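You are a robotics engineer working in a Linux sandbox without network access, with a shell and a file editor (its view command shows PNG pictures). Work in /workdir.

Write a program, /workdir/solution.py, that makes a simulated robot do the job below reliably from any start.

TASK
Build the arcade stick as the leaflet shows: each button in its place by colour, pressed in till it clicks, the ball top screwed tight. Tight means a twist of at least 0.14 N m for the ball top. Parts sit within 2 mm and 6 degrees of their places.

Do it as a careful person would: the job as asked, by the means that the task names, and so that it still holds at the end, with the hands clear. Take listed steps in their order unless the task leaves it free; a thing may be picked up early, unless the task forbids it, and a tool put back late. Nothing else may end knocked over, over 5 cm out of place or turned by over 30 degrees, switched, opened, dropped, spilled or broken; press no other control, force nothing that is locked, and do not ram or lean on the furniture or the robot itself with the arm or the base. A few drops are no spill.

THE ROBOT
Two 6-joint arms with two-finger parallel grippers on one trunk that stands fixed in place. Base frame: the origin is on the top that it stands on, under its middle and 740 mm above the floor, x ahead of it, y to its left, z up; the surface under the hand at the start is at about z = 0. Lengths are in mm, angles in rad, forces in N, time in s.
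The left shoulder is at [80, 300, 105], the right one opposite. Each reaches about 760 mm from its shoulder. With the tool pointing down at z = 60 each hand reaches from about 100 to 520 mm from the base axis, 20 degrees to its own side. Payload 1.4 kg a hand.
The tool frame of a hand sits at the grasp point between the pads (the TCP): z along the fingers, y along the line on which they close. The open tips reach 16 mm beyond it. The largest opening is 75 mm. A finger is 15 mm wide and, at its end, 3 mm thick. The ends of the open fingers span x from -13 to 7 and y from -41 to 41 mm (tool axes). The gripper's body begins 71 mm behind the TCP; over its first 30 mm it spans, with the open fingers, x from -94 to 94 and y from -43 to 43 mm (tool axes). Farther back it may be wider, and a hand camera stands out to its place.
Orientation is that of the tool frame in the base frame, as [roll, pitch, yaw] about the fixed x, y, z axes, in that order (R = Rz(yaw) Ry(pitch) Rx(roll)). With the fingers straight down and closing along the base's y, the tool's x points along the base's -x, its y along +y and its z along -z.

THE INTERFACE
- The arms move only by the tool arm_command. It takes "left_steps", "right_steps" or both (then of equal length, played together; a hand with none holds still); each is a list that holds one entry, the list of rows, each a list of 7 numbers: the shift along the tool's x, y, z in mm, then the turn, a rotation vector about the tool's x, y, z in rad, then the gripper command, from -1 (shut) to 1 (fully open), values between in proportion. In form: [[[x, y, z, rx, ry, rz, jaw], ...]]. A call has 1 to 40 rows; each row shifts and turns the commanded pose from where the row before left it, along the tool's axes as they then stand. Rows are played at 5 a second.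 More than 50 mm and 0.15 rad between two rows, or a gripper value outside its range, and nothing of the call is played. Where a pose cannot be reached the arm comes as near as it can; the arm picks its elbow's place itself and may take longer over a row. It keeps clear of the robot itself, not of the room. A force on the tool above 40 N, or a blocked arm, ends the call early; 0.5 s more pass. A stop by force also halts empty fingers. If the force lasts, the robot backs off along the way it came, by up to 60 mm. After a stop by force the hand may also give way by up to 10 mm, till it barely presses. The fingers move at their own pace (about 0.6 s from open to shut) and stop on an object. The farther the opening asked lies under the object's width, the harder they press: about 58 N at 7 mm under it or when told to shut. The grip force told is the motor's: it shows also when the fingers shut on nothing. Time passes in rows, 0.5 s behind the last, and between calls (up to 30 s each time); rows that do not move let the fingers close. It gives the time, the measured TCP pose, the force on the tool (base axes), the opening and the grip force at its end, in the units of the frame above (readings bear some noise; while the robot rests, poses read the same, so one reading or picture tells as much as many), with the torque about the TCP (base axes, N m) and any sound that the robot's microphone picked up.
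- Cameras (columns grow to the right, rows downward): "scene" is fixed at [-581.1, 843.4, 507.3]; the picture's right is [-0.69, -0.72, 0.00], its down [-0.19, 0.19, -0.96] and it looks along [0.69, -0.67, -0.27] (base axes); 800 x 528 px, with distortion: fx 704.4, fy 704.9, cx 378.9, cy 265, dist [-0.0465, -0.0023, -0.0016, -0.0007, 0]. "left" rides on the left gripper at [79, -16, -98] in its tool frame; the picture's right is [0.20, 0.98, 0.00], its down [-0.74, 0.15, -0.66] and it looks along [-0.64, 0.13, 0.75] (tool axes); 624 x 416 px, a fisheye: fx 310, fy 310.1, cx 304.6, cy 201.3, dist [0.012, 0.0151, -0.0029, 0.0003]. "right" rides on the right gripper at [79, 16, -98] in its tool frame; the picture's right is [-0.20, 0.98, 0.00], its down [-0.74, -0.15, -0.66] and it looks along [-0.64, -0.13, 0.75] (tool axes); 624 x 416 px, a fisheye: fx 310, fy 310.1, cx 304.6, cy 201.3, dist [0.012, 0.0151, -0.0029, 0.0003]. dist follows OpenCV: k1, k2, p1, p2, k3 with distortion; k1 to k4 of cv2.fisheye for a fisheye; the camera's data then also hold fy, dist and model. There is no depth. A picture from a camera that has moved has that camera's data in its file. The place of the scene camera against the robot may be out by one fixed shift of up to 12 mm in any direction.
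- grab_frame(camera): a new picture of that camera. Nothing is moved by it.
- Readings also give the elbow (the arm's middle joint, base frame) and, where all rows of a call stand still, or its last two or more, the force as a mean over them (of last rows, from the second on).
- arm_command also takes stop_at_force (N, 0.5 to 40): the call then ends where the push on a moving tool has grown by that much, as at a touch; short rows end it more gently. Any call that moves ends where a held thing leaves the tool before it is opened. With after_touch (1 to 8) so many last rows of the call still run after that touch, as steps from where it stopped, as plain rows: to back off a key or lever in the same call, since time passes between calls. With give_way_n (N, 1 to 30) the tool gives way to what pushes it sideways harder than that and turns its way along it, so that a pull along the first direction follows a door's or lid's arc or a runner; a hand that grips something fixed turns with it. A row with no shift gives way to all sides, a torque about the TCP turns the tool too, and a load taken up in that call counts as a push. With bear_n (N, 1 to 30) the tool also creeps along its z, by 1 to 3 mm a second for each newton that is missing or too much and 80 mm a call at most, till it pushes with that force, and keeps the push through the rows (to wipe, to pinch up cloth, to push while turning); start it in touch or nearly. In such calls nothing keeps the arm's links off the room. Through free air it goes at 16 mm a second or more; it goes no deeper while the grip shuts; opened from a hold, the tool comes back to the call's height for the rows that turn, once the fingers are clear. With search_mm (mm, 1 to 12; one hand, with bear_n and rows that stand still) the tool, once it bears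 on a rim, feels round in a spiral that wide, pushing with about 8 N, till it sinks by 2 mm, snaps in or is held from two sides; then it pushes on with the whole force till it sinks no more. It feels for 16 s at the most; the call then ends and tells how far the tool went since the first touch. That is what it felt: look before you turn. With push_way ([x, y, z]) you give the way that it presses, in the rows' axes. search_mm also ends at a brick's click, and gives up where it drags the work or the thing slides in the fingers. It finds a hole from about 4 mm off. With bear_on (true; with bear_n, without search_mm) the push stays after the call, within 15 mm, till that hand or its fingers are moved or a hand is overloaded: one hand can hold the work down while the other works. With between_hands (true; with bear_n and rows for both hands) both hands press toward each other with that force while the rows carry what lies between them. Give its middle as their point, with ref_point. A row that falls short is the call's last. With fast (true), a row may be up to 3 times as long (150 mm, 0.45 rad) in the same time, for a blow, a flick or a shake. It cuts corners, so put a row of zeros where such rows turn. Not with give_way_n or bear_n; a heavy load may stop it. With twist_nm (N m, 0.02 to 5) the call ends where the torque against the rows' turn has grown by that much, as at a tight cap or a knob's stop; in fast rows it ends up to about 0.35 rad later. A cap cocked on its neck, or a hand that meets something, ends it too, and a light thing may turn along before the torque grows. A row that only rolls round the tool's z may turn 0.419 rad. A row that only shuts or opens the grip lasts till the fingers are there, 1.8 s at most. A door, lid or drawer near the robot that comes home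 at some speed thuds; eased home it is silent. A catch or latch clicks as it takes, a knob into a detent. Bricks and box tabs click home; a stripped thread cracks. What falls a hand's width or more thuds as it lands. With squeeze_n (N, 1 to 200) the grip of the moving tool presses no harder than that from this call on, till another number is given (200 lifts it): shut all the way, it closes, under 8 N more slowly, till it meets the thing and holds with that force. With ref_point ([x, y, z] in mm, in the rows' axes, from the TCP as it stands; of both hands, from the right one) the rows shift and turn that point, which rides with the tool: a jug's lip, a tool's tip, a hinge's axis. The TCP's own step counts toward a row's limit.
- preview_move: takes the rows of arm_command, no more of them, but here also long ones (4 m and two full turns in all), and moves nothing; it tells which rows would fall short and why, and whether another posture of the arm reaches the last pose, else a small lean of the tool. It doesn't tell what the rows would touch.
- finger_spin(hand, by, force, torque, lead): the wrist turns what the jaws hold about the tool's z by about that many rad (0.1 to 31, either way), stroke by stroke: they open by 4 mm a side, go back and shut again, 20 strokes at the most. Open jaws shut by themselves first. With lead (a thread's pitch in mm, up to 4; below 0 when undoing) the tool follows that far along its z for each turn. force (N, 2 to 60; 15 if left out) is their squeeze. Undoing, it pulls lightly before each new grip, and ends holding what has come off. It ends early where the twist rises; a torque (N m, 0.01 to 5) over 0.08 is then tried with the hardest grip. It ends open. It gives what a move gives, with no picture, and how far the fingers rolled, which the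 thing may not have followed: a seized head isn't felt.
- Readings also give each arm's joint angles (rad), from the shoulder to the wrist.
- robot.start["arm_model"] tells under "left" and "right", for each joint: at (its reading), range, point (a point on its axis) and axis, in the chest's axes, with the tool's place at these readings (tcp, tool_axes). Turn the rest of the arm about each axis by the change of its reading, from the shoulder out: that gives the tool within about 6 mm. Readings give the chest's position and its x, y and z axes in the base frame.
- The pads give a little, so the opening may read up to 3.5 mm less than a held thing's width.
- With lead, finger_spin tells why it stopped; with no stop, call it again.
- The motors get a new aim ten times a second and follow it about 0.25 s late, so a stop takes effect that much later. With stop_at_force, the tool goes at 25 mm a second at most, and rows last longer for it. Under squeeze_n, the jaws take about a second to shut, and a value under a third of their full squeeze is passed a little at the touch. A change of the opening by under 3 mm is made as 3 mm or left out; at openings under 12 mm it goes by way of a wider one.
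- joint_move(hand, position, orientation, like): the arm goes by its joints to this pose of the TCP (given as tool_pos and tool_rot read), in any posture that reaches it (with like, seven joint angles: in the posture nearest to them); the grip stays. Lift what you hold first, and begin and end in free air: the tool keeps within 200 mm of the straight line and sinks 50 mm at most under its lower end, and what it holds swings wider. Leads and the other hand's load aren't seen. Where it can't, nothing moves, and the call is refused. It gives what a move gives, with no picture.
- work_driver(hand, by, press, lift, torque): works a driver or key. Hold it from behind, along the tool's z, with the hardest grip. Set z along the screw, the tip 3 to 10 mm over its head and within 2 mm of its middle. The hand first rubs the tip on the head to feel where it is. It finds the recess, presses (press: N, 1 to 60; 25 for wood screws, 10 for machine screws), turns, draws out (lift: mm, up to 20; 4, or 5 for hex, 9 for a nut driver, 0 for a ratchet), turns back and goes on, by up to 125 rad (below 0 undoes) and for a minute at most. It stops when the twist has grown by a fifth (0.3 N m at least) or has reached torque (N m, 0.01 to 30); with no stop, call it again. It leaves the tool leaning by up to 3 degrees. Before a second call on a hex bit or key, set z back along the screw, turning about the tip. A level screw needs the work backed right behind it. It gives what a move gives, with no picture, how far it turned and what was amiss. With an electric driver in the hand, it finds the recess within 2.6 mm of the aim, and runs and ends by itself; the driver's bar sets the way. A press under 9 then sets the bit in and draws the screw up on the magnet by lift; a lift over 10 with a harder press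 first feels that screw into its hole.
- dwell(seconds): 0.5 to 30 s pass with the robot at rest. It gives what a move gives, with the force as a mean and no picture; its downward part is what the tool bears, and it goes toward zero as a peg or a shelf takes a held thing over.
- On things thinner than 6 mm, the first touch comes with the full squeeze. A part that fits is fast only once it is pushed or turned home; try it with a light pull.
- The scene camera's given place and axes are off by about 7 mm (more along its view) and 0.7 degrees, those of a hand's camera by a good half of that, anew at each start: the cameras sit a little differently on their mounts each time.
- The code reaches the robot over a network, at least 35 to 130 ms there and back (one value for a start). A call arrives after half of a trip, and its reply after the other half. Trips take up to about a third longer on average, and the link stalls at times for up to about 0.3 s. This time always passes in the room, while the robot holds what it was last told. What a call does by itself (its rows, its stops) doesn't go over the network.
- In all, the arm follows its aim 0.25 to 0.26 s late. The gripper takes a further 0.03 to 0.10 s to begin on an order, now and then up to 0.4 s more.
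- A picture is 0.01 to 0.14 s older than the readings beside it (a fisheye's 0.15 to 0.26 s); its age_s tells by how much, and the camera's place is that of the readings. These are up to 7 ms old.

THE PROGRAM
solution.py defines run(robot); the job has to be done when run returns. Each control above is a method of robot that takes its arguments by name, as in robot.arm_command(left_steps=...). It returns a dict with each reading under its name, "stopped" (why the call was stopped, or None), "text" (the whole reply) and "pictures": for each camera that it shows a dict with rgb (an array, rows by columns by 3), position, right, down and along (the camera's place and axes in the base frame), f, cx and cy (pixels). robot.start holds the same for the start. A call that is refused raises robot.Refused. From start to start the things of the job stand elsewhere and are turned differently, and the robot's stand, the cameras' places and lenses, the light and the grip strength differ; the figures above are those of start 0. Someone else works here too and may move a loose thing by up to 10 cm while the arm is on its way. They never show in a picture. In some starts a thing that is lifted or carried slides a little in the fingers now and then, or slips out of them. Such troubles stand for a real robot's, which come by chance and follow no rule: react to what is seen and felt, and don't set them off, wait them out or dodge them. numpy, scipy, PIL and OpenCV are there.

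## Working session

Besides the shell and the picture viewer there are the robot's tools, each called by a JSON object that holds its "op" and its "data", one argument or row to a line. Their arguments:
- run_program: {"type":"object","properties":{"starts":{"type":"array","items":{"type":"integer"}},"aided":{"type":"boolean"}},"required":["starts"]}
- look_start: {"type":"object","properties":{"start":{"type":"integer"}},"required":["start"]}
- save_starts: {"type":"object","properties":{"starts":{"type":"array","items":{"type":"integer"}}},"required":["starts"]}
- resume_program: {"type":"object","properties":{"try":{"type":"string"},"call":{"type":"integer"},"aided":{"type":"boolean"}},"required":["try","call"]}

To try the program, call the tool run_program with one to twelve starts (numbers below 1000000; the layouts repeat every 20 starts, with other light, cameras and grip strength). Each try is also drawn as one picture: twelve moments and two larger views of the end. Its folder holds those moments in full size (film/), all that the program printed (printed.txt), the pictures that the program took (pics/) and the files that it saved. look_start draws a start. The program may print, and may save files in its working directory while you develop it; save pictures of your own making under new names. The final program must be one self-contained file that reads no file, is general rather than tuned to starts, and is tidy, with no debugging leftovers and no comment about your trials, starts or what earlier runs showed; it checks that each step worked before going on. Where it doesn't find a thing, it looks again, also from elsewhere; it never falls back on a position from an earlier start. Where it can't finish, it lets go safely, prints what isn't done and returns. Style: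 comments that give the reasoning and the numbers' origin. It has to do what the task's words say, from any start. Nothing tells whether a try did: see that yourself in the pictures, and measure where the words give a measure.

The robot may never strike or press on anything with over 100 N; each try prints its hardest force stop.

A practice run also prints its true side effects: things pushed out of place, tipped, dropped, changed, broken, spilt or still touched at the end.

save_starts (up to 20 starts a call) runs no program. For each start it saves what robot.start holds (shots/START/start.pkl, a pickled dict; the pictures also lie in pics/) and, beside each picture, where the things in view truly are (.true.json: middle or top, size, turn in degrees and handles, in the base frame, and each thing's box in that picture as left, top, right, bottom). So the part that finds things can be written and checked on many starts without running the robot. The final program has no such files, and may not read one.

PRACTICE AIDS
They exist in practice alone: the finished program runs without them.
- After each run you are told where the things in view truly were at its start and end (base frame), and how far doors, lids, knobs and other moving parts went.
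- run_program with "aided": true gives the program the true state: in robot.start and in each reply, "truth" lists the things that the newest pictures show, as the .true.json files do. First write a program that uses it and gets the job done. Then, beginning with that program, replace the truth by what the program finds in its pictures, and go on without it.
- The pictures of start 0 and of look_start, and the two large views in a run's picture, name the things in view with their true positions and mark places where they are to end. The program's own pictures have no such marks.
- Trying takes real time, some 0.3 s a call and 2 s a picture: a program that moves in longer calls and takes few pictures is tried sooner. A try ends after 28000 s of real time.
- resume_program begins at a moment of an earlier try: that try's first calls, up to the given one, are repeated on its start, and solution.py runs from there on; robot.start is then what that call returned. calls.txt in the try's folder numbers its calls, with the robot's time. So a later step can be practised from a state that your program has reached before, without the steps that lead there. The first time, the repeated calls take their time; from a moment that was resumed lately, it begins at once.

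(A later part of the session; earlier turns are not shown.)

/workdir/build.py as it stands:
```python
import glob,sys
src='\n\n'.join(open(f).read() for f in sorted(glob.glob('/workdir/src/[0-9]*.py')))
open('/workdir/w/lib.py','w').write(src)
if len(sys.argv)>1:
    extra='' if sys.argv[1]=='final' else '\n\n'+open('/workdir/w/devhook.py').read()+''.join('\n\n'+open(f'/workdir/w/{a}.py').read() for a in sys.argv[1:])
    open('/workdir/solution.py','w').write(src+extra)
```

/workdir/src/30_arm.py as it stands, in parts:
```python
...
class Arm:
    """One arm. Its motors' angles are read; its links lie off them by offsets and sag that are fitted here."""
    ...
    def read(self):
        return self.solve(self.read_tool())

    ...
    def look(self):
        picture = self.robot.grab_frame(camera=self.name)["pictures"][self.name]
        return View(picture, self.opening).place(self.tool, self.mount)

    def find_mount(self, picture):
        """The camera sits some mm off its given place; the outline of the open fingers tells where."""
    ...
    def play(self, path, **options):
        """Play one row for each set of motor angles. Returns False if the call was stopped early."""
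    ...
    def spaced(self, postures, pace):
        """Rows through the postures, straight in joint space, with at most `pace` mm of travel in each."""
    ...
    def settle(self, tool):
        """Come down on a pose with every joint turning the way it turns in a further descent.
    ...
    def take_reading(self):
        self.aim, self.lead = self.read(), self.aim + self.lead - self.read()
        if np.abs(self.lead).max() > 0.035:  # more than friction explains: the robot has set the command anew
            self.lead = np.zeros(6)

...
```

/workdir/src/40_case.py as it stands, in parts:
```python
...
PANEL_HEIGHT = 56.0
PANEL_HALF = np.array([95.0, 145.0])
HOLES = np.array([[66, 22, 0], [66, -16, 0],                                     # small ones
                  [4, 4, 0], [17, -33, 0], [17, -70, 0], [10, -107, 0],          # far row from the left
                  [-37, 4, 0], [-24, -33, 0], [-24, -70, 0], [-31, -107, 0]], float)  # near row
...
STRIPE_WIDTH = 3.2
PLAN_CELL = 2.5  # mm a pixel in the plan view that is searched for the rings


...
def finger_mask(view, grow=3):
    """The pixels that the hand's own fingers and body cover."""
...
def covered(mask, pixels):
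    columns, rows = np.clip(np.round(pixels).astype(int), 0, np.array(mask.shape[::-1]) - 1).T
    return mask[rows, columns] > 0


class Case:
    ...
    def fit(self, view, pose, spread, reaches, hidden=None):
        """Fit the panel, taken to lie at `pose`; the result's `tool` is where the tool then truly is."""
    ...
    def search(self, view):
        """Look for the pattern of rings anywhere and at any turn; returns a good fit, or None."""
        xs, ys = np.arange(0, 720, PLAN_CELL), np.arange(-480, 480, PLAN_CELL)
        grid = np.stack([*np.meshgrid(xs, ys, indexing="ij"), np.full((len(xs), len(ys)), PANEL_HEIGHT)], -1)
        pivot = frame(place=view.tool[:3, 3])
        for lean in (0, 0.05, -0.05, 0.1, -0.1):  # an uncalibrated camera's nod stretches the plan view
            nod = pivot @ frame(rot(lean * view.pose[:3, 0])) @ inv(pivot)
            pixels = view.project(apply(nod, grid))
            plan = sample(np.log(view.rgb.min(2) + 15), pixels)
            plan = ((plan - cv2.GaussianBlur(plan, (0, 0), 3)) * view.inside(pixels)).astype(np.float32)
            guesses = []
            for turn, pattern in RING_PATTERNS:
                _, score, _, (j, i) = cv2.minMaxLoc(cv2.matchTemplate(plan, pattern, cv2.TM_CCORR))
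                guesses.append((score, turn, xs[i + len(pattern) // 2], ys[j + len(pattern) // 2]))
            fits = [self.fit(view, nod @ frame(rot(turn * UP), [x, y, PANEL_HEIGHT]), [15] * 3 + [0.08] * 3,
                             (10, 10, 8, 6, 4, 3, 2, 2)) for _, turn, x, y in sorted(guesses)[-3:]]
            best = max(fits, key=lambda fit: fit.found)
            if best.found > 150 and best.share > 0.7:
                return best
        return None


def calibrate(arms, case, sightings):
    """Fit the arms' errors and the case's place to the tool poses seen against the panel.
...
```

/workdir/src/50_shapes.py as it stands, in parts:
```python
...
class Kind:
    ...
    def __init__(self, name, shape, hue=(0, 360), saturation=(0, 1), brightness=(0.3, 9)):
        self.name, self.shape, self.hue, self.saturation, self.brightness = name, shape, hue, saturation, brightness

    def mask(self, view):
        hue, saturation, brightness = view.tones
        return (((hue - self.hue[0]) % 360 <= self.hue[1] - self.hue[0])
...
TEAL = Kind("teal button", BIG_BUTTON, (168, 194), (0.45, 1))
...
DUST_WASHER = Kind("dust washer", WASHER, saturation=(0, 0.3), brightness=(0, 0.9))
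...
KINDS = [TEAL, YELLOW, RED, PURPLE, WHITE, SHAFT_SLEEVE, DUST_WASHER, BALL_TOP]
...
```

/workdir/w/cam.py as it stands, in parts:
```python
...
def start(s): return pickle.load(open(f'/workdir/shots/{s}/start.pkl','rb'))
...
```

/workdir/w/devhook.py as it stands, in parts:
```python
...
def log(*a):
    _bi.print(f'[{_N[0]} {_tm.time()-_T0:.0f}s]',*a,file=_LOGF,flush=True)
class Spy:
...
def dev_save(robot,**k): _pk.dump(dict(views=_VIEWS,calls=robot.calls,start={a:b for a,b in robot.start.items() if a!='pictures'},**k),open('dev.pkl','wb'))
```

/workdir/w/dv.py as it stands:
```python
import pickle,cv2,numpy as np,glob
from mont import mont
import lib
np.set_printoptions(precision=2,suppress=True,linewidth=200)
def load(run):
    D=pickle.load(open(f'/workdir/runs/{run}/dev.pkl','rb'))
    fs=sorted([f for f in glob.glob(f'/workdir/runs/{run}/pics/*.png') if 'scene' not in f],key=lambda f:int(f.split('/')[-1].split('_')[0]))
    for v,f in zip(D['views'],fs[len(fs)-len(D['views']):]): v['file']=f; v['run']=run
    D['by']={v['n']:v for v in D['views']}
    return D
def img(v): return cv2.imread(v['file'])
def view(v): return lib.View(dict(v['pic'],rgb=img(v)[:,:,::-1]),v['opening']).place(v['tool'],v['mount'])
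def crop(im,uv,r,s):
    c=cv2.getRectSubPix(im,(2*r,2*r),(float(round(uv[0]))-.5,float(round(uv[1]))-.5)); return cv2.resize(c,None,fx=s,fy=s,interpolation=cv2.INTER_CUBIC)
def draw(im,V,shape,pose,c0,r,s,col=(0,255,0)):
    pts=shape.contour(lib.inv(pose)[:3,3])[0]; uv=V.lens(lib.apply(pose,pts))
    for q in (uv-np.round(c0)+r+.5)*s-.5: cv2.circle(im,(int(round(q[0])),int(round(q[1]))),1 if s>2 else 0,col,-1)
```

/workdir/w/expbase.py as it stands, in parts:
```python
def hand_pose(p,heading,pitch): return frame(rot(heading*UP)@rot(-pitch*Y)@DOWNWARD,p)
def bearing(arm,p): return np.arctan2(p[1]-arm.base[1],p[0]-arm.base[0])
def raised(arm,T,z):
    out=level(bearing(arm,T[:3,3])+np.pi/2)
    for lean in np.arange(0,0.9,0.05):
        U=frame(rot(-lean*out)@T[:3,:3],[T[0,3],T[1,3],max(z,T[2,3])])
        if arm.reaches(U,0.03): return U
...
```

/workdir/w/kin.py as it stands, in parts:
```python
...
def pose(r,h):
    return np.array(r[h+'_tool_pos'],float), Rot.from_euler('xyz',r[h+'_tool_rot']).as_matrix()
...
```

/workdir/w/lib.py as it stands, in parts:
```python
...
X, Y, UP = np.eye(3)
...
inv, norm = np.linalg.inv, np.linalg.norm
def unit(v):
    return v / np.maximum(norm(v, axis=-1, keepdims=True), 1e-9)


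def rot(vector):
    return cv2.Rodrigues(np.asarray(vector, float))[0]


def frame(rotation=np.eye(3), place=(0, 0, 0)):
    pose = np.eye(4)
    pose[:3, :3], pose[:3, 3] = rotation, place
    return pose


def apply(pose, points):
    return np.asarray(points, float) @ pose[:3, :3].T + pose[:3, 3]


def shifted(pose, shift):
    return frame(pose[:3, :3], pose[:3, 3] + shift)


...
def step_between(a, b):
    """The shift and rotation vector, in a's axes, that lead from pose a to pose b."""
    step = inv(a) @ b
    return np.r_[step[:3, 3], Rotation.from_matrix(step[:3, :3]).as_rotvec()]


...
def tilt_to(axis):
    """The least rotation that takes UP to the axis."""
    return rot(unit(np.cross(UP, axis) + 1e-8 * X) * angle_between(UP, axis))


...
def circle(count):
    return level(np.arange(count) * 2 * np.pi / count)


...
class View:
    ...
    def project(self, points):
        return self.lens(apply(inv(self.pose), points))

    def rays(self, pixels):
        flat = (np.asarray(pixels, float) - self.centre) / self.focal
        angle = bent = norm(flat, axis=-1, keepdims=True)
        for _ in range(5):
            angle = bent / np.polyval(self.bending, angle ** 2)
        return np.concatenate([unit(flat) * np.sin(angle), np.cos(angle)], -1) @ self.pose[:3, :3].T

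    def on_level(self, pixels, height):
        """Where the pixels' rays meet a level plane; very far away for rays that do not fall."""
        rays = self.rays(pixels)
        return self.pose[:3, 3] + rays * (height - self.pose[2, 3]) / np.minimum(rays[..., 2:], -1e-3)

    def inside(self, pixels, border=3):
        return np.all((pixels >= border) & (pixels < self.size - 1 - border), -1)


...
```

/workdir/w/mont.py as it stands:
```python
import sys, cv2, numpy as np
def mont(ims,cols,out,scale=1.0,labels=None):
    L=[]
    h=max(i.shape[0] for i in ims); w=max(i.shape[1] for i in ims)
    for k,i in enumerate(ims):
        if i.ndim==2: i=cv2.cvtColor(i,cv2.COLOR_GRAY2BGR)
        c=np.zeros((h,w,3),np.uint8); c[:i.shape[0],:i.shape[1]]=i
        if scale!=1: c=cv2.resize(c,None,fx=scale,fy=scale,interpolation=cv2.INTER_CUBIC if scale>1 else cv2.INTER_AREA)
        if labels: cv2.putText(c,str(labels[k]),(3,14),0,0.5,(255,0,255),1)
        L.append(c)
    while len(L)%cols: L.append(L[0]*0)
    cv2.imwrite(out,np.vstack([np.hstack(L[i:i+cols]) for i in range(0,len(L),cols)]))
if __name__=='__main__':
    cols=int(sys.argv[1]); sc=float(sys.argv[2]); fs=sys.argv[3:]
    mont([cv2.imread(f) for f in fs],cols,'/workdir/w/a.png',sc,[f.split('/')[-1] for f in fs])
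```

View /workdir/w/a.png

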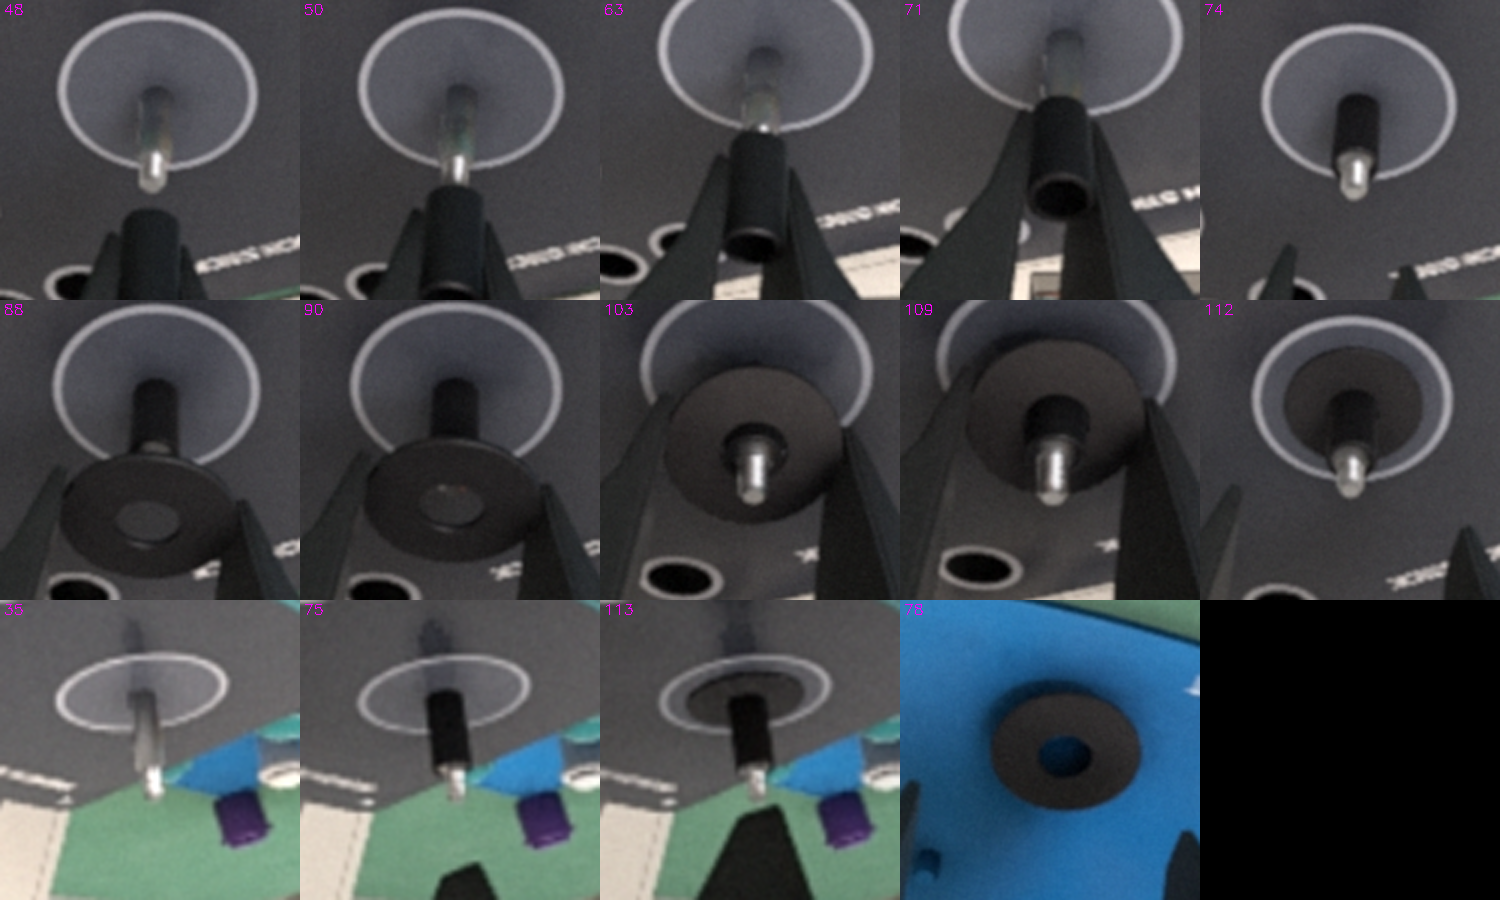

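```bash
cd /workdir && python3 - <<'E'
s=open('src/40_case.py').read()
s=s.replace('''PLAN_CELL = 2.5  # mm a pixel in the plan view that is searched for the rings
''','''PLAN_CELL = 2.5  # mm a pixel in plan views, which cover all that the arms reach
PLAN = np.stack(np.meshgrid(np.arange(0, 720, PLAN_CELL), np.arange(-680, 680, PLAN_CELL), 0, indexing="ij"), -1)[:, :, 0]
''')
s=s.replace('''        xs, ys = np.arange(0, 720, PLAN_CELL), np.arange(-480, 480, PLAN_CELL)
        grid = np.stack([*np.meshgrid(xs, ys, indexing="ij"), np.full((len(xs), len(ys)), PANEL_HEIGHT)], -1)
''','''        grid = PLAN[:, 80:-80] + PANEL_HEIGHT * UP
''').replace("guesses.append((score, turn, xs[i + len(pattern) // 2], ys[j + len(pattern) // 2]))","guesses.append((score, turn, *grid[i + len(pattern) // 2, j + len(pattern) // 2, :2]))")
open('src/40_case.py','w').write(s)
E
cat > src/60_bench.py <<'E'
# --------------------------------------------------------------------------------------------------
# The bench: where the loose parts lie, and what the hands have to keep clear of
# --------------------------------------------------------------------------------------------------
# The kit's mat lies centred under the case. Sizes as measured on plan views.
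MAT_HALF, MAT_HEIGHT = np.array([140.0, 320.0]), 4.0
PEGS, PEG_HEIGHT = np.array([[-50.0, 190, 0], [20, -190, 0]]), 13.0    # for the sleeve and the ball
RACK, RACK_HEIGHT = np.array([-105.0, 220, 0]), 11.0                   # two ribs that bear the washer
SHAFT_HEIGHT, SHOULDER_HEIGHT = 35.0, 25.5                             # over the panel; thread above the shoulder
LEAFLET_HALF_WIDTH, LEAFLET_HALF_DEPTH, LEAFLET_LEAN = 210.0, 96.0, 0.35  # it stands like a tent


def bare(view):
    """The pixels that show the green table or the blue mat."""
    hue, saturation, _ = view.tones
    return ((hue > 110) & (hue < 232) & (saturation > 0.2) & (TEAL.mask(view) == 0)).astype(np.uint8)


def gap(*excesses):
    """The signed distance from a body, given how far a point lies beyond each of its faces."""
    excess = np.stack(np.broadcast_arrays(*excesses))
    return norm(np.maximum(excess, 0), axis=0) + np.minimum(excess.max(0), 0)


class Part:
    """A loose part: its pose, the height it rests on, and the view that shows it best."""

    def __init__(self, kind, place, floor, view, doubt):
        self.kind, self.pose, self.floor, self.view, self.doubt = kind, frame(place=place), floor, view, doubt
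        self.measured = False

    @property
    def place(self):
        return self.pose[:3, 3]


class Bench:
    def __init__(self):
        self.case, self.parts = Case(), []
        self.leaflet = None                  # its axes start in the middle of its front foot
        self.clutter = np.zeros((0, 3))      # points on things that are no part of the job
        self.spots = np.zeros((0, 3))        # flat places to set a part down on

    def floor(self, points):
        """The height of the panel, mat or table under the points."""
        off = np.abs(apply(inv(self.case.pose), points)[..., :2])
        return np.select([np.all(off < PANEL_HALF, -1), np.all(off < MAT_HALF, -1)], [PANEL_HEIGHT, MAT_HEIGHT])

    def blobs(self, view):
        """Patches with a part's colour and about its size that lie on the table, the mat or the panel."""
        hidden, ground, eye = finger_mask(view), bare(view), view.pose[:3, 3]
        for kind in KINDS:
            mask = cv2.morphologyEx(kind.mask(view) * (1 - hidden), cv2.MORPH_OPEN, np.ones((5, 5), np.uint8))
            for outline in cv2.findContours(mask, cv2.RETR_EXTERNAL, cv2.CHAIN_APPROX_NONE)[0]:
                outline = outline[:, 0]
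                middle = outline.mean(0)
                floor = float(self.floor(view.on_level(middle, PANEL_HEIGHT)))
                if floor < PANEL_HEIGHT:
                    floor = min(self.floor(view.on_level(middle, kind.shape.height / 2)), MAT_HEIGHT)
                if kind is DUST_WASHER and norm((view.on_level(middle, RACK_HEIGHT) - apply(self.case.pose, RACK))[:2]) < 12:
                    floor = RACK_HEIGHT
                place = view.on_level(middle, floor + kind.shape.height / 2)
                distance = norm(place - eye)
                across = (view.rays(outline) @ tilt_to(eye - place))[:, :2] * distance
                width, length = sorted(cv2.minAreaRect(across.astype(np.float32))[1])
                if not (distance < 480 and width > 1.2 * kind.shape.radius
                        and 1.5 * kind.shape.radius < length < 1.5 * np.hypot(2 * kind.shape.radius, kind.shape.height)):
                    continue
                around = outline + 4 * unit(outline - middle)
                cut_off = np.mean(covered(hidden, around) | ~view.inside(around))
                if floor == PANEL_HEIGHT:
                    seats = apply(self.case.pose, HOLES[list(self.case.filled)])
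                    loose = kind.coloured and np.all(norm(seats - view.on_level(middle, PANEL_HEIGHT + 4), axis=1) > 12)
                else:
                    loose = np.mean(covered(ground, around)) > (0.25 if kind.coloured else 0.5)
                if loose and cut_off < (0.35 if kind.coloured else 0.1):
                    yield Part(kind, place, floor, view, distance * (1 + 4 * cut_off))

    def notice(self, view):
        """Bring the list of loose parts up to date with a picture."""
        ground = bare(view)

        def gone(part):
            pixels = view.project(part.place + 0.7 * part.kind.shape.radius * circle(8))
            return norm(part.place - view.pose[:3, 3]) < 400 and np.all(view.inside(pixels) & covered(ground, pixels))

        self.parts = [part for part in self.parts if not gone(part)]
        for blob in self.blobs(view):
            same = [part for part in self.parts if part.kind is blob.kind and norm(part.place - blob.place) < 25]
            if all(blob.doubt < part.doubt and not part.measured for part in same):
                self.parts = [part for part in self.parts if part not in same] + [blob]

    def map_out(self, views):
        """Find the leaflet, other things and the free places in a plan view made of all the pictures."""
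        shown, free, pale, gaudy = np.zeros((4, *PLAN.shape[:2]), np.float32)
        for view in views:
            pixels = view.project(PLAN)
            seen = view.inside(pixels) & ~covered(finger_mask(view), pixels) & (norm(PLAN - view.pose[:3, 3], axis=-1) < 520)
            _, saturation, brightness = view.tones
            shown += seen
            free += seen & covered(bare(view), pixels)
            pale += seen & covered((saturation < 0.25) & (brightness > 0.8) & (bare(view) == 0), pixels)
            gaudy += seen & covered((saturation > 0.4) & (bare(view) == 0), pixels)
        free, pale, gaudy = np.array([free, pale, gaudy]) / np.maximum(shown, 1)

        # The leaflet's foot is a line with paper behind it, and bare table before it and beyond its ends.
        patch = PLAN[:60, :200] - PLAN[30, 100]
        guesses = []
        for turn in np.radians(np.arange(-14, 15)):
            x, y, _ = np.moveaxis(patch @ rot(turn * UP), -1, 0)
            paper = (x >= 0) & (np.abs(y) < LEAFLET_HALF_WIDTH)
            pattern = (2.0 * paper - 1) * (np.abs(x) < 12) * (np.abs(y) < LEAFLET_HALF_WIDTH + 30)
            _, score, _, (j, i) = cv2.minMaxLoc(cv2.matchTemplate(pale - free, pattern.astype(np.float32), cv2.TM_CCORR))
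            guesses.append((score, turn, i, j))
        _, turn, i, j = max(guesses)
        self.leaflet = frame(rot(turn * UP), PLAN[i + 30, j + 100])

        def wide(cells, radius):
            return cv2.distanceTransform(cells.astype(np.uint8), cv2.DIST_L2, 3) * PLAN_CELL > radius

        self.clutter = PLAN[::8, ::8][~wide(~wide(gaudy > 0.7, 24), 24)[::8, ::8]]
        floors = self.floor(PLAN)
        flat = wide((free > 0.3) & (floors == 0), 32) | wide((free > 0.3) & (floors == MAT_HEIGHT), 32)
        self.spots = (PLAN + floors[..., None] * UP)[::12, ::12][flat[::12, ::12]]
        self.maps = free, pale, gaudy

    def clearance(self, points, skip=None):
        """How far each point is from the nearest thing that stands on the table, but for one part."""
        kit = self.case.pose
        # Upright cylinders as x, y, radius and top: first the camera pole and the arms' feet.
        posts = [(0, 0, 50, 900), (60, 300, 60, 200), (60, -300, 60, 200), (*apply(kit, RACK)[:2], 16, RACK_HEIGHT)]
        posts += [(*peg[:2], 4, PEG_HEIGHT) for peg in apply(kit, PEGS)]
        posts += [(*point[:2], 14, 45) for point in self.clutter]
        posts += [(*part.place[:2], 18, part.floor + part.kind.shape.height + 2) for part in self.parts if part is not skip]
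        posts = np.array(posts)
        apart = norm(points[..., None, :2] - posts[:, :2], axis=-1)
        gaps = [gap(apart - posts[:, 2], points[..., 2:] - posts[:, 3]).min(-1)]
        x, y, z = np.moveaxis(apply(inv(self.leaflet), points), -1, 0)
        face = (np.abs(x - LEAFLET_HALF_DEPTH) - LEAFLET_HALF_DEPTH) * np.cos(LEAFLET_LEAN) + z * np.sin(LEAFLET_LEAN)
        return np.minimum(gaps[0], gap(face, np.abs(y) - LEAFLET_HALF_WIDTH))
E
python3 - <<'E'
s=open('/workdir/src/50_shapes.py').read()
s=s.replace('''saturation, brightness

    def mask''','''saturation, brightness
        self.coloured = saturation[0] > 0

    def mask''')
open('/workdir/src/50_shapes.py','w').write(s)
E
cat > w/exp6.py <<'E'
def run(robot):
    robot=Spy(robot)
    try:
        arms=[Arm(robot,h) for h in ('left','right')]; case=Case(); S=[]
        def sight(a):
            v=a.look(); f=None
            if sum(x[0] is a for x in S)>0:
                f=case.fit(v,case.pose,[6]*3+[0.03]*3,(10,8,6,4,3,2,2))
                if f.found<150 or f.share<0.7: f=None
            if f is None and sum(x[0] is a for x in S)<3: f=case.search(v)
            log('sight',a.name,f and (f.found,f.share))
            if f:
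                if case.pose is None: case.pose=f.case
                seen=inv(f.case)@v.tool; B=np.kron(np.eye(2),seen[:3,:3])
                S.append((a,a.aim,seen,B.T@inv(f.knowledge+np.eye(6)*1e-4)@B)); e=step_between(case.pose@seen,v.tool); calibrate(arms,case,S); log(e[:3],np.degrees(e[3:]),case.pose[:3,3])
        for a in arms: log(a.find_mount(robot.start['pictures'][a.name]))
        for a in arms: a.jaw=0; a.play(a.spaced([np.array([a.side*0.5,0.0,1.3,1.45,0,0])],40))
        for a in arms:
            robot.tag='survey'
            for t in (-1.3,-1.0,-0.7,-0.4,-0.1,0.25):
                q=np.array([a.side*t,0.08,1.35,1.48,a.side*0.35,-a.side*1.4])
                a.play(a.spaced([q,q,q],40)); a.take_reading(); sight(a)
            robot.tag='calib'
            for dx,dy,z,dh,pitch in ((-60,0,140,0,0.3),(-20,-60,125,0.6,0.45),(-20,40,135,-0.6,0.2),(-80,20,140,0.3,0.1),(-60,60,140,1.5,-0.3),(-60,60,140,-1.5,0.3),(0,200,130,-1.3,0.4),(-180,60,130,1.0,0.4)):
                p=apply(case.pose,[dx,dy*a.side-30+20*a.side,z-56]); T=raised(a,hand_pose(p,bearing(a,p)+dh*a.side,pitch),z+12)
                T=shifted(T,-12*UP); a.settle(T); sight(a)
            a.play(a.spaced([np.array([a.side*0.5,0.0,1.3,1.45,0,0])],40))
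    except Exception: log(_tb.format_exc()); print(_tb.format_exc())
    dev_save(robot,case=case.pose,errors={a.name:a.errors for a in arms},S=[(x[0].name,*x[1:]) for x in S])
E
python3 build.py expbase exp6
```

```text
(no output)
```

{"op": "run_program", "data": {
  "starts": [0,6,13,14],
  "aided": true
}}

```text
start 0: the program ran to its end; ended at 22 s after 14 calls; force stops 0; side effects: none; picture: runs/010_start0/film.png
truly, at the start (base frame, mm): dust washer middle [245.0, 206.0, 12.0], turned -90.0 degrees; teal button middle [497.0, 108.0, 19.0], turned -38.0 degrees; yellow button middle [379.0, -302.0, 20.0], turned 8.0 degrees; red button middle [320.0, 256.0, 20.0], turned 73.0 degrees; purple button middle [305.0, -204.0, 20.0], turned -90.0 degrees; red button middle [451.0, -229.0, 20.0], turned -147.0 degrees; purple button middle [488.0, 242.0, 20.0], turned 60.0 degrees; yellow button middle [240.0, -348.0, 18.0], turned -6.0 degrees; teal button middle [403.0, 187.0, 20.0], turned 64.0 degrees; small white button middle [388.0, 244.0, 20.0], turned -18.0 degrees; small white button middle [547.0, -372.0, 16.0], turned -42.0 degrees; ball top middle [370.0, -204.0, 21.0], turned -90.0 degrees; microfibre cloth middle [335.0, 462.0, 15.0], its own corners [[419.0, 430.0, 9.0], [357.0, 485.0, 1.0], [215.0, 510.0, 1.0], [357.0, 359.0, 1.0]], 26% lying open; arcade stick case middle [350.0, -14.0, 48.0], turned -90.0 degrees; arcade kit mat middle [350.0, -14.0, 7.0], turned -90.0 degrees; arcade stick leaflet middle [625.0, -14.0, 133.0], turned -90.0 degrees
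truly, at the end (base frame, mm): shaft sleeve middle [196.0, 156.0, 6.0], turned 91.0 degrees; dust washer middle [245.0, 206.0, 12.0], turned -90.0 degrees; teal button middle [497.0, 108.0, 19.0], turned -38.0 degrees; yellow button middle [379.0, -302.0, 20.0], turned 8.0 degrees; red button middle [320.0, 256.0, 20.0], turned 73.0 degrees; purple button middle [305.0, -204.0, 20.0], turned -90.0 degrees; red button middle [451.0, -229.0, 20.0], turned -147.0 degrees; purple button middle [488.0, 242.0, 20.0], turned 60.0 degrees; yellow button middle [240.0, -348.0, 18.0], turned -6.0 degrees; teal button middle [403.0, 187.0, 20.0], turned 64.0 degrees; small white button middle [388.0, 244.0, 20.0], turned -18.0 degrees; small white button middle [547.0, -372.0, 16.0], turned -42.0 degrees; ball top middle [370.0, -204.0, 21.0], turned -90.0 degrees; microfibre cloth middle [335.0, 462.0, 15.0], its own corners [[419.0, 430.0, 9.0], [357.0, 485.0, 1.0], [215.0, 510.0, 1.0], [357.0, 359.0, 1.0]], 26% lying open
Traceback (most recent call last):
  File "solution.py", line 975, in run
    p=apply(case.pose,[dx,dy*a.side-30+20*a.side,z-56]); T=raised(a,hand_pose(p,bearing(a,p)+dh*a.side,pitch),z+12)
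                                                           ~~~~~~^^^^^^^^^^^^^^^^^^^^^^^^^^^^^^^^^^^^^^^^^^^^^^^^^^
  File "solution.py", line 918, in raised
    if arm.reaches(U,0.03): return U
       ^^^^^^^^^^^
AttributeError: 'Arm' object has no attribute 'reaches'

start 6: the program ran to its end; ended at 20 s after 14 calls; force stops 0; side effects: none; picture: runs/010_start6/film.png
truly, at the start (base frame, mm): shaft sleeve middle [201.0, 356.0, 13.0], turned 73.0 degrees; dust washer middle [245.0, 306.0, 12.0], turned -90.0 degrees; teal button middle [496.0, 186.0, 19.0], turned -150.0 degrees; yellow button middle [392.0, -219.0, 20.0], turned 171.0 degrees; red button middle [305.0, 341.0, 20.0], turned -90.0 degrees; purple button middle [305.0, -104.0, 20.0], turned -90.0 degrees; red button middle [435.0, -104.0, 20.0], turned -90.0 degrees; purple button middle [435.0, 341.0, 20.0], turned -90.0 degrees; yellow button middle [283.0, -216.0, 20.0], turned 78.0 degrees; teal button middle [365.0, 276.0, 20.0], turned -90.0 degrees; small white button middle [370.0, 341.0, 20.0], turned -90.0 degrees; small white button middle [557.0, -193.0, 16.0], turned 12.0 degrees; ball top middle [370.0, -104.0, 21.0], turned -90.0 degrees; arcade stick case middle [350.0, 86.0, 48.0], turned -90.0 degrees; arcade kit mat middle [350.0, 86.0, 7.0], turned -90.0 degrees; microfibre cloth middle [335.0, 562.0, 15.0], its own corners [[419.0, 530.0, 9.0], [357.0, 585.0, 1.0], [215.0, 610.0, 1.0], [357.0, 459.0, 1.0]], 26% lying open
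truly, at the end (base frame, mm): shaft sleeve middle [201.0, 356.0, 13.0], turned 73.0 degrees; dust washer middle [245.0, 306.0, 12.0], turned -90.0 degrees; teal button middle [496.0, 186.0, 19.0], turned -150.0 degrees; yellow button middle [392.0, -219.0, 20.0], turned 171.0 degrees; red button middle [305.0, 341.0, 20.0], turned -90.0 degrees; purple button middle [305.0, -104.0, 20.0], turned -90.0 degrees; red button middle [435.0, -104.0, 20.0], turned -90.0 degrees; purple button middle [435.0, 341.0, 20.0], turned -90.0 degrees; yellow button middle [283.0, -216.0, 20.0], turned 78.0 degrees; teal button middle [365.0, 276.0, 20.0], turned -90.0 degrees; small white button middle [370.0, 341.0, 20.0], turned -90.0 degrees; small white button middle [557.0, -193.0, 16.0], turned 12.0 degrees; ball top middle [370.0, -104.0, 21.0], turned -90.0 degrees; microfibre cloth middle [335.0, 562.0, 15.0], its own corners [[419.0, 530.0, 9.0], [357.0, 585.0, 1.0], [215.0, 610.0, 1.0], [357.0, 459.0, 1.0]], 26% lying open; arcade stick case middle [350.0, 86.0, 48.0], turned -90.0 degrees
Traceback (most recent call last):
  File "solution.py", line 975, in run
    p=apply(case.pose,[dx,dy*a.side-30+20*a.side,z-56]); T=raised(a,hand_pose(p,bearing(a,p)+dh*a.side,pitch),z+12)
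                                                           ~~~~~~^^^^^^^^^^^^^^^^^^^^^^^^^^^^^^^^^^^^^^^^^^^^^^^^^^
  File "solution.py", line 918, in raised
    if arm.reaches(U,0.03): return U
       ^^^^^^^^^^^
AttributeError: 'Arm' object has no attribute 'reaches'

start 13: the program ran to its end; ended at 18 s after 14 calls; force stops 0; side effects: none; picture: runs/010_start13/film.png
truly, at the start (base frame, mm): shaft sleeve middle [324.0, 203.0, 17.0], turned 26.0 degrees; dust washer middle [245.0, 256.0, 12.0], turned -90.0 degrees; teal button middle [430.0, 226.0, 20.0], turned -90.0 degrees; yellow button middle [370.0, -219.0, 20.0], turned -90.0 degrees; red button middle [261.0, 331.0, 20.0], turned 11.0 degrees; purple button middle [305.0, -154.0, 20.0], turned -90.0 degrees; red button middle [435.0, -154.0, 20.0], turned -90.0 degrees; purple button middle [468.0, 304.0, 20.0], turned -100.0 degrees; yellow button middle [249.0, -248.0, 20.0], turned -90.0 degrees; teal button middle [365.0, 226.0, 20.0], turned -90.0 degrees; small white button middle [370.0, 320.0, 20.0], turned -17.0 degrees; small white button middle [421.0, -248.0, 20.0], turned 87.0 degrees; ball top middle [370.0, -154.0, 21.0], turned -90.0 degrees; microfibre cloth middle [335.0, 512.0, 15.0], its own corners [[419.0, 480.0, 9.0], [357.0, 535.0, 1.0], [215.0, 560.0, 1.0], [357.0, 409.0, 1.0]], 26% lying open; arcade stick case middle [350.0, 36.0, 48.0], turned -90.0 degrees; arcade kit mat middle [350.0, 36.0, 7.0], turned -90.0 degrees
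truly, at the end (base frame, mm): shaft sleeve middle [324.0, 203.0, 17.0], turned 26.0 degrees; dust washer middle [245.0, 256.0, 12.0], turned -90.0 degrees; teal button middle [430.0, 226.0, 20.0], turned -90.0 degrees; yellow button middle [370.0, -219.0, 20.0], turned -90.0 degrees; red button middle [261.0, 331.0, 20.0], turned 11.0 degrees; purple button middle [305.0, -154.0, 20.0], turned -90.0 degrees; red button middle [435.0, -154.0, 20.0], turned -90.0 degrees; purple button middle [468.0, 304.0, 20.0], turned -100.0 degrees; yellow button middle [249.0, -248.0, 20.0], turned -90.0 degrees; teal button middle [365.0, 226.0, 20.0], turned -90.0 degrees; small white button middle [370.0, 320.0, 20.0], turned -17.0 degrees; small white button middle [421.0, -248.0, 20.0], turned 87.0 degrees; ball top middle [370.0, -154.0, 21.0], turned -90.0 degrees; microfibre cloth middle [335.0, 512.0, 15.0], its own corners [[419.0, 480.0, 9.0], [357.0, 535.0, 1.0], [215.0, 560.0, 1.0], [357.0, 409.0, 1.0]], 26% lying open
Traceback (most recent call last):
  File "solution.py", line 975, in run
    p=apply(case.pose,[dx,dy*a.side-30+20*a.side,z-56]); T=raised(a,hand_pose(p,bearing(a,p)+dh*a.side,pitch),z+12)
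                                                           ~~~~~~^^^^^^^^^^^^^^^^^^^^^^^^^^^^^^^^^^^^^^^^^^^^^^^^^^
  File "solution.py", line 918, in raised
    if arm.reaches(U,0.03): return U
       ^^^^^^^^^^^
AttributeError: 'Arm' object has no attribute 'reaches'

start 14: the program ran to its end; ended at 19 s after 14 calls; force stops 0; side effects: none; picture: runs/010_start14/film.png
truly, at the start (base frame, mm): shaft sleeve middle [144.0, 235.0, 6.0], turned 85.0 degrees; dust washer middle [195.0, 206.0, 12.0], turned -90.0 degrees; teal button middle [446.0, 197.0, 19.0], turned -97.0 degrees; yellow button middle [313.0, -285.0, 20.0], turned 43.0 degrees; red button middle [272.0, 251.0, 20.0], turned 56.0 degrees; purple button middle [257.0, -221.0, 20.0], turned 71.0 degrees; red button middle [430.0, -157.0, 20.0], turned -121.0 degrees; purple button middle [434.0, 288.0, 20.0], turned 162.0 degrees; yellow button middle [222.0, -311.0, 20.0], turned -64.0 degrees; teal button middle [325.0, 205.0, 20.0], turned 5.0 degrees; small white button middle [347.0, 304.0, 20.0], turned -153.0 degrees; small white button middle [431.0, -314.0, 20.0], turned 47.0 degrees; ball top middle [320.0, -204.0, 21.0], turned -90.0 degrees; microfibre cloth middle [285.0, 462.0, 15.0], its own corners [[369.0, 430.0, 9.0], [307.0, 485.0, 1.0], [165.0, 510.0, 1.0], [307.0, 359.0, 1.0]], 26% lying open; arcade stick case middle [300.0, -14.0, 48.0], turned -90.0 degrees; arcade kit mat middle [300.0, -14.0, 7.0], turned -90.0 degrees
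truly, at the end (base frame, mm): shaft sleeve middle [144.0, 235.0, 6.0], turned 85.0 degrees; dust washer middle [195.0, 206.0, 12.0], turned -90.0 degrees; teal button middle [446.0, 197.0, 19.0], turned -97.0 degrees; yellow button middle [313.0, -285.0, 20.0], turned 43.0 degrees; red button middle [272.0, 251.0, 20.0], turned 56.0 degrees; purple button middle [257.0, -221.0, 20.0], turned 71.0 degrees; red button middle [430.0, -157.0, 20.0], turned -121.0 degrees; purple button middle [434.0, 288.0, 20.0], turned 162.0 degrees; yellow button middle [222.0, -311.0, 20.0], turned -64.0 degrees; teal button middle [325.0, 205.0, 20.0], turned 5.0 degrees; small white button middle [347.0, 304.0, 20.0], turned -153.0 degrees; small white button middle [431.0, -314.0, 20.0], turned 47.0 degrees; ball top middle [320.0, -204.0, 21.0], turned -90.0 degrees; microfibre cloth middle [285.0, 462.0, 15.0], its own corners [[369.0, 430.0, 9.0], [307.0, 485.0, 1.0], [165.0, 510.0, 1.0], [307.0, 359.0, 1.0]], 26% lying open
Traceback (most recent call last):
  File "solution.py", line 975, in run
    p=apply(case.pose,[dx,dy*a.side-30+20*a.side,z-56]); T=raised(a,hand_pose(p,bearing(a,p)+dh*a.side,pitch),z+12)
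                                                           ~~~~~~^^^^^^^^^^^^^^^^^^^^^^^^^^^^^^^^^^^^^^^^^^^^^^^^^^
  File "solution.py", line 918, in raised
    if arm.reaches(U,0.03): return U
       ^^^^^^^^^^^
AttributeError: 'Arm' object has no attribute 'reaches'
```

```bash
cd /workdir/w && cat > d5.py <<'E'
from dv import *
D=load('010_start0')
V=D['views']
mont([img(v) for v in V],3,'a.png',0.7,[f"{v['n']}{v['h']}" for v in V])
print(D['calls'][1][3])
E
python3 d5.py; cat ../runs/010_start0/dev.txt | head -14
```

```text
{'stopped': None, 'text': "time: 3.6\nleft_tool_pos: [316.2, 440.7, 253.1]\nleft_tool_rot: [3.14, 0.393, -2.641]\nleft_wrist_force: [0.0, 0.4, -0.3]\nleft_moment: [0.01, -0.02, 0.01]\nleft_gripper_width: 0.0\nleft_grasp_force: 44.2\nleft_joint angles: [-0.501, 0.003, 0.0, 1.297, 1.449, 1.573, 0.0]\nleft_elbow: [78.1, 310.0, 369.0]\nright_tool_pos: [317.3, -440.9, 251.6]\nright_tool_rot: [-3.14, 0.388, 2.639]\nright_wrist_force: [1.3, -0.5, 0.4]\nright_moment: [-0.03, 0.01, 0.0]\nright_gripper_width: 0.0\nright_grasp_force: 38.6\nright_joint angles: [-0.499, 0.01, 0.0, 1.297, 1.447, 1.574, 0.003]\nright_elbow: [80.0, -311.0, 369.0]\nright joints allow a turn about the tool's z of: [2.094, -2.094]\nchest position: [-0.1, -0.1, 105.1]\nchest axes: [[1.0, 0.0, 0.0], [0.0, 1.0, 0.0], [0.0, 0.0, 1.0]]", 'time': 3.6, 'left_tool_pos': [316.2, 440.7, 253.1], 'left_tool_rot': [3.14, 0.393, -2.641], 'left_wrist_force': [0.0, 0.4, -0.3], 'left_moment': [0.01, -0.02, 0.01], 'left_gripper_width': 0.0, 'left_grasp_force': 44.2, 'left_joint angles': [-0.501, 0.003, 0.0, 1.297, 1.449, 1.573, 0.0], 'left_elbow': [78.1, 310.0, 369.0], 'right_tool_pos': [317.3, -440.9, 251.6], 'right_tool_rot': [-3.14, 0.388, 2.639], 'right_wrist_force': [1.3, -0.5, 0.4], 'right_moment':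 [-0.03, 0.01, 0.0], 'right_gripper_width': 0.0, 'right_grasp_force': 38.6, 'right_joint angles': [-0.499, 0.01, 0.0, 1.297, 1.447, 1.574, 0.003], 'right_elbow': [80.0, -311.0, 369.0], "right joints allow a turn about the tool's z of": [2.094, -2.094], 'chest position': [-0.1, -0.1, 105.1], 'chest axes': [[1.0, 0.0, 0.0], [0.0, 1.0, 0.0], [0.0, 0.0, 1.0]]}
[0 0s] True
[0 0s] True
[4 8s] sight left (667, np.float64(0.9823269513991163))
[4 8s] [ 0.  0. -0.] [0. 0. 0.] [349.98  -8.91  56.  ]
[6 10s] sight left (528, np.float64(0.9887640449438202))
[6 10s] [-1.1  -1.65 -0.  ] [0.13 0.24 0.31] [347.43  -9.75  56.  ]
[8 14s] sight left None
[10 17s] sight left None
[12 21s] sight left None
[14 24s] sight left None
[14 24s] Traceback (most recent call last):
  File "solution.py", line 975, in run
    p=apply(case.pose,[dx,dy*a.side-30+20*a.side,z-56]); T=raised(a,hand_pose(p,bearing(a,p)+dh*a.side,pitch),z+12)
                                                           ~~~~~~^^^^^^^^^^^^^^^^^^^^^^^^^^^^^^^^^^^^^^^^^^^^^^^^^^
```

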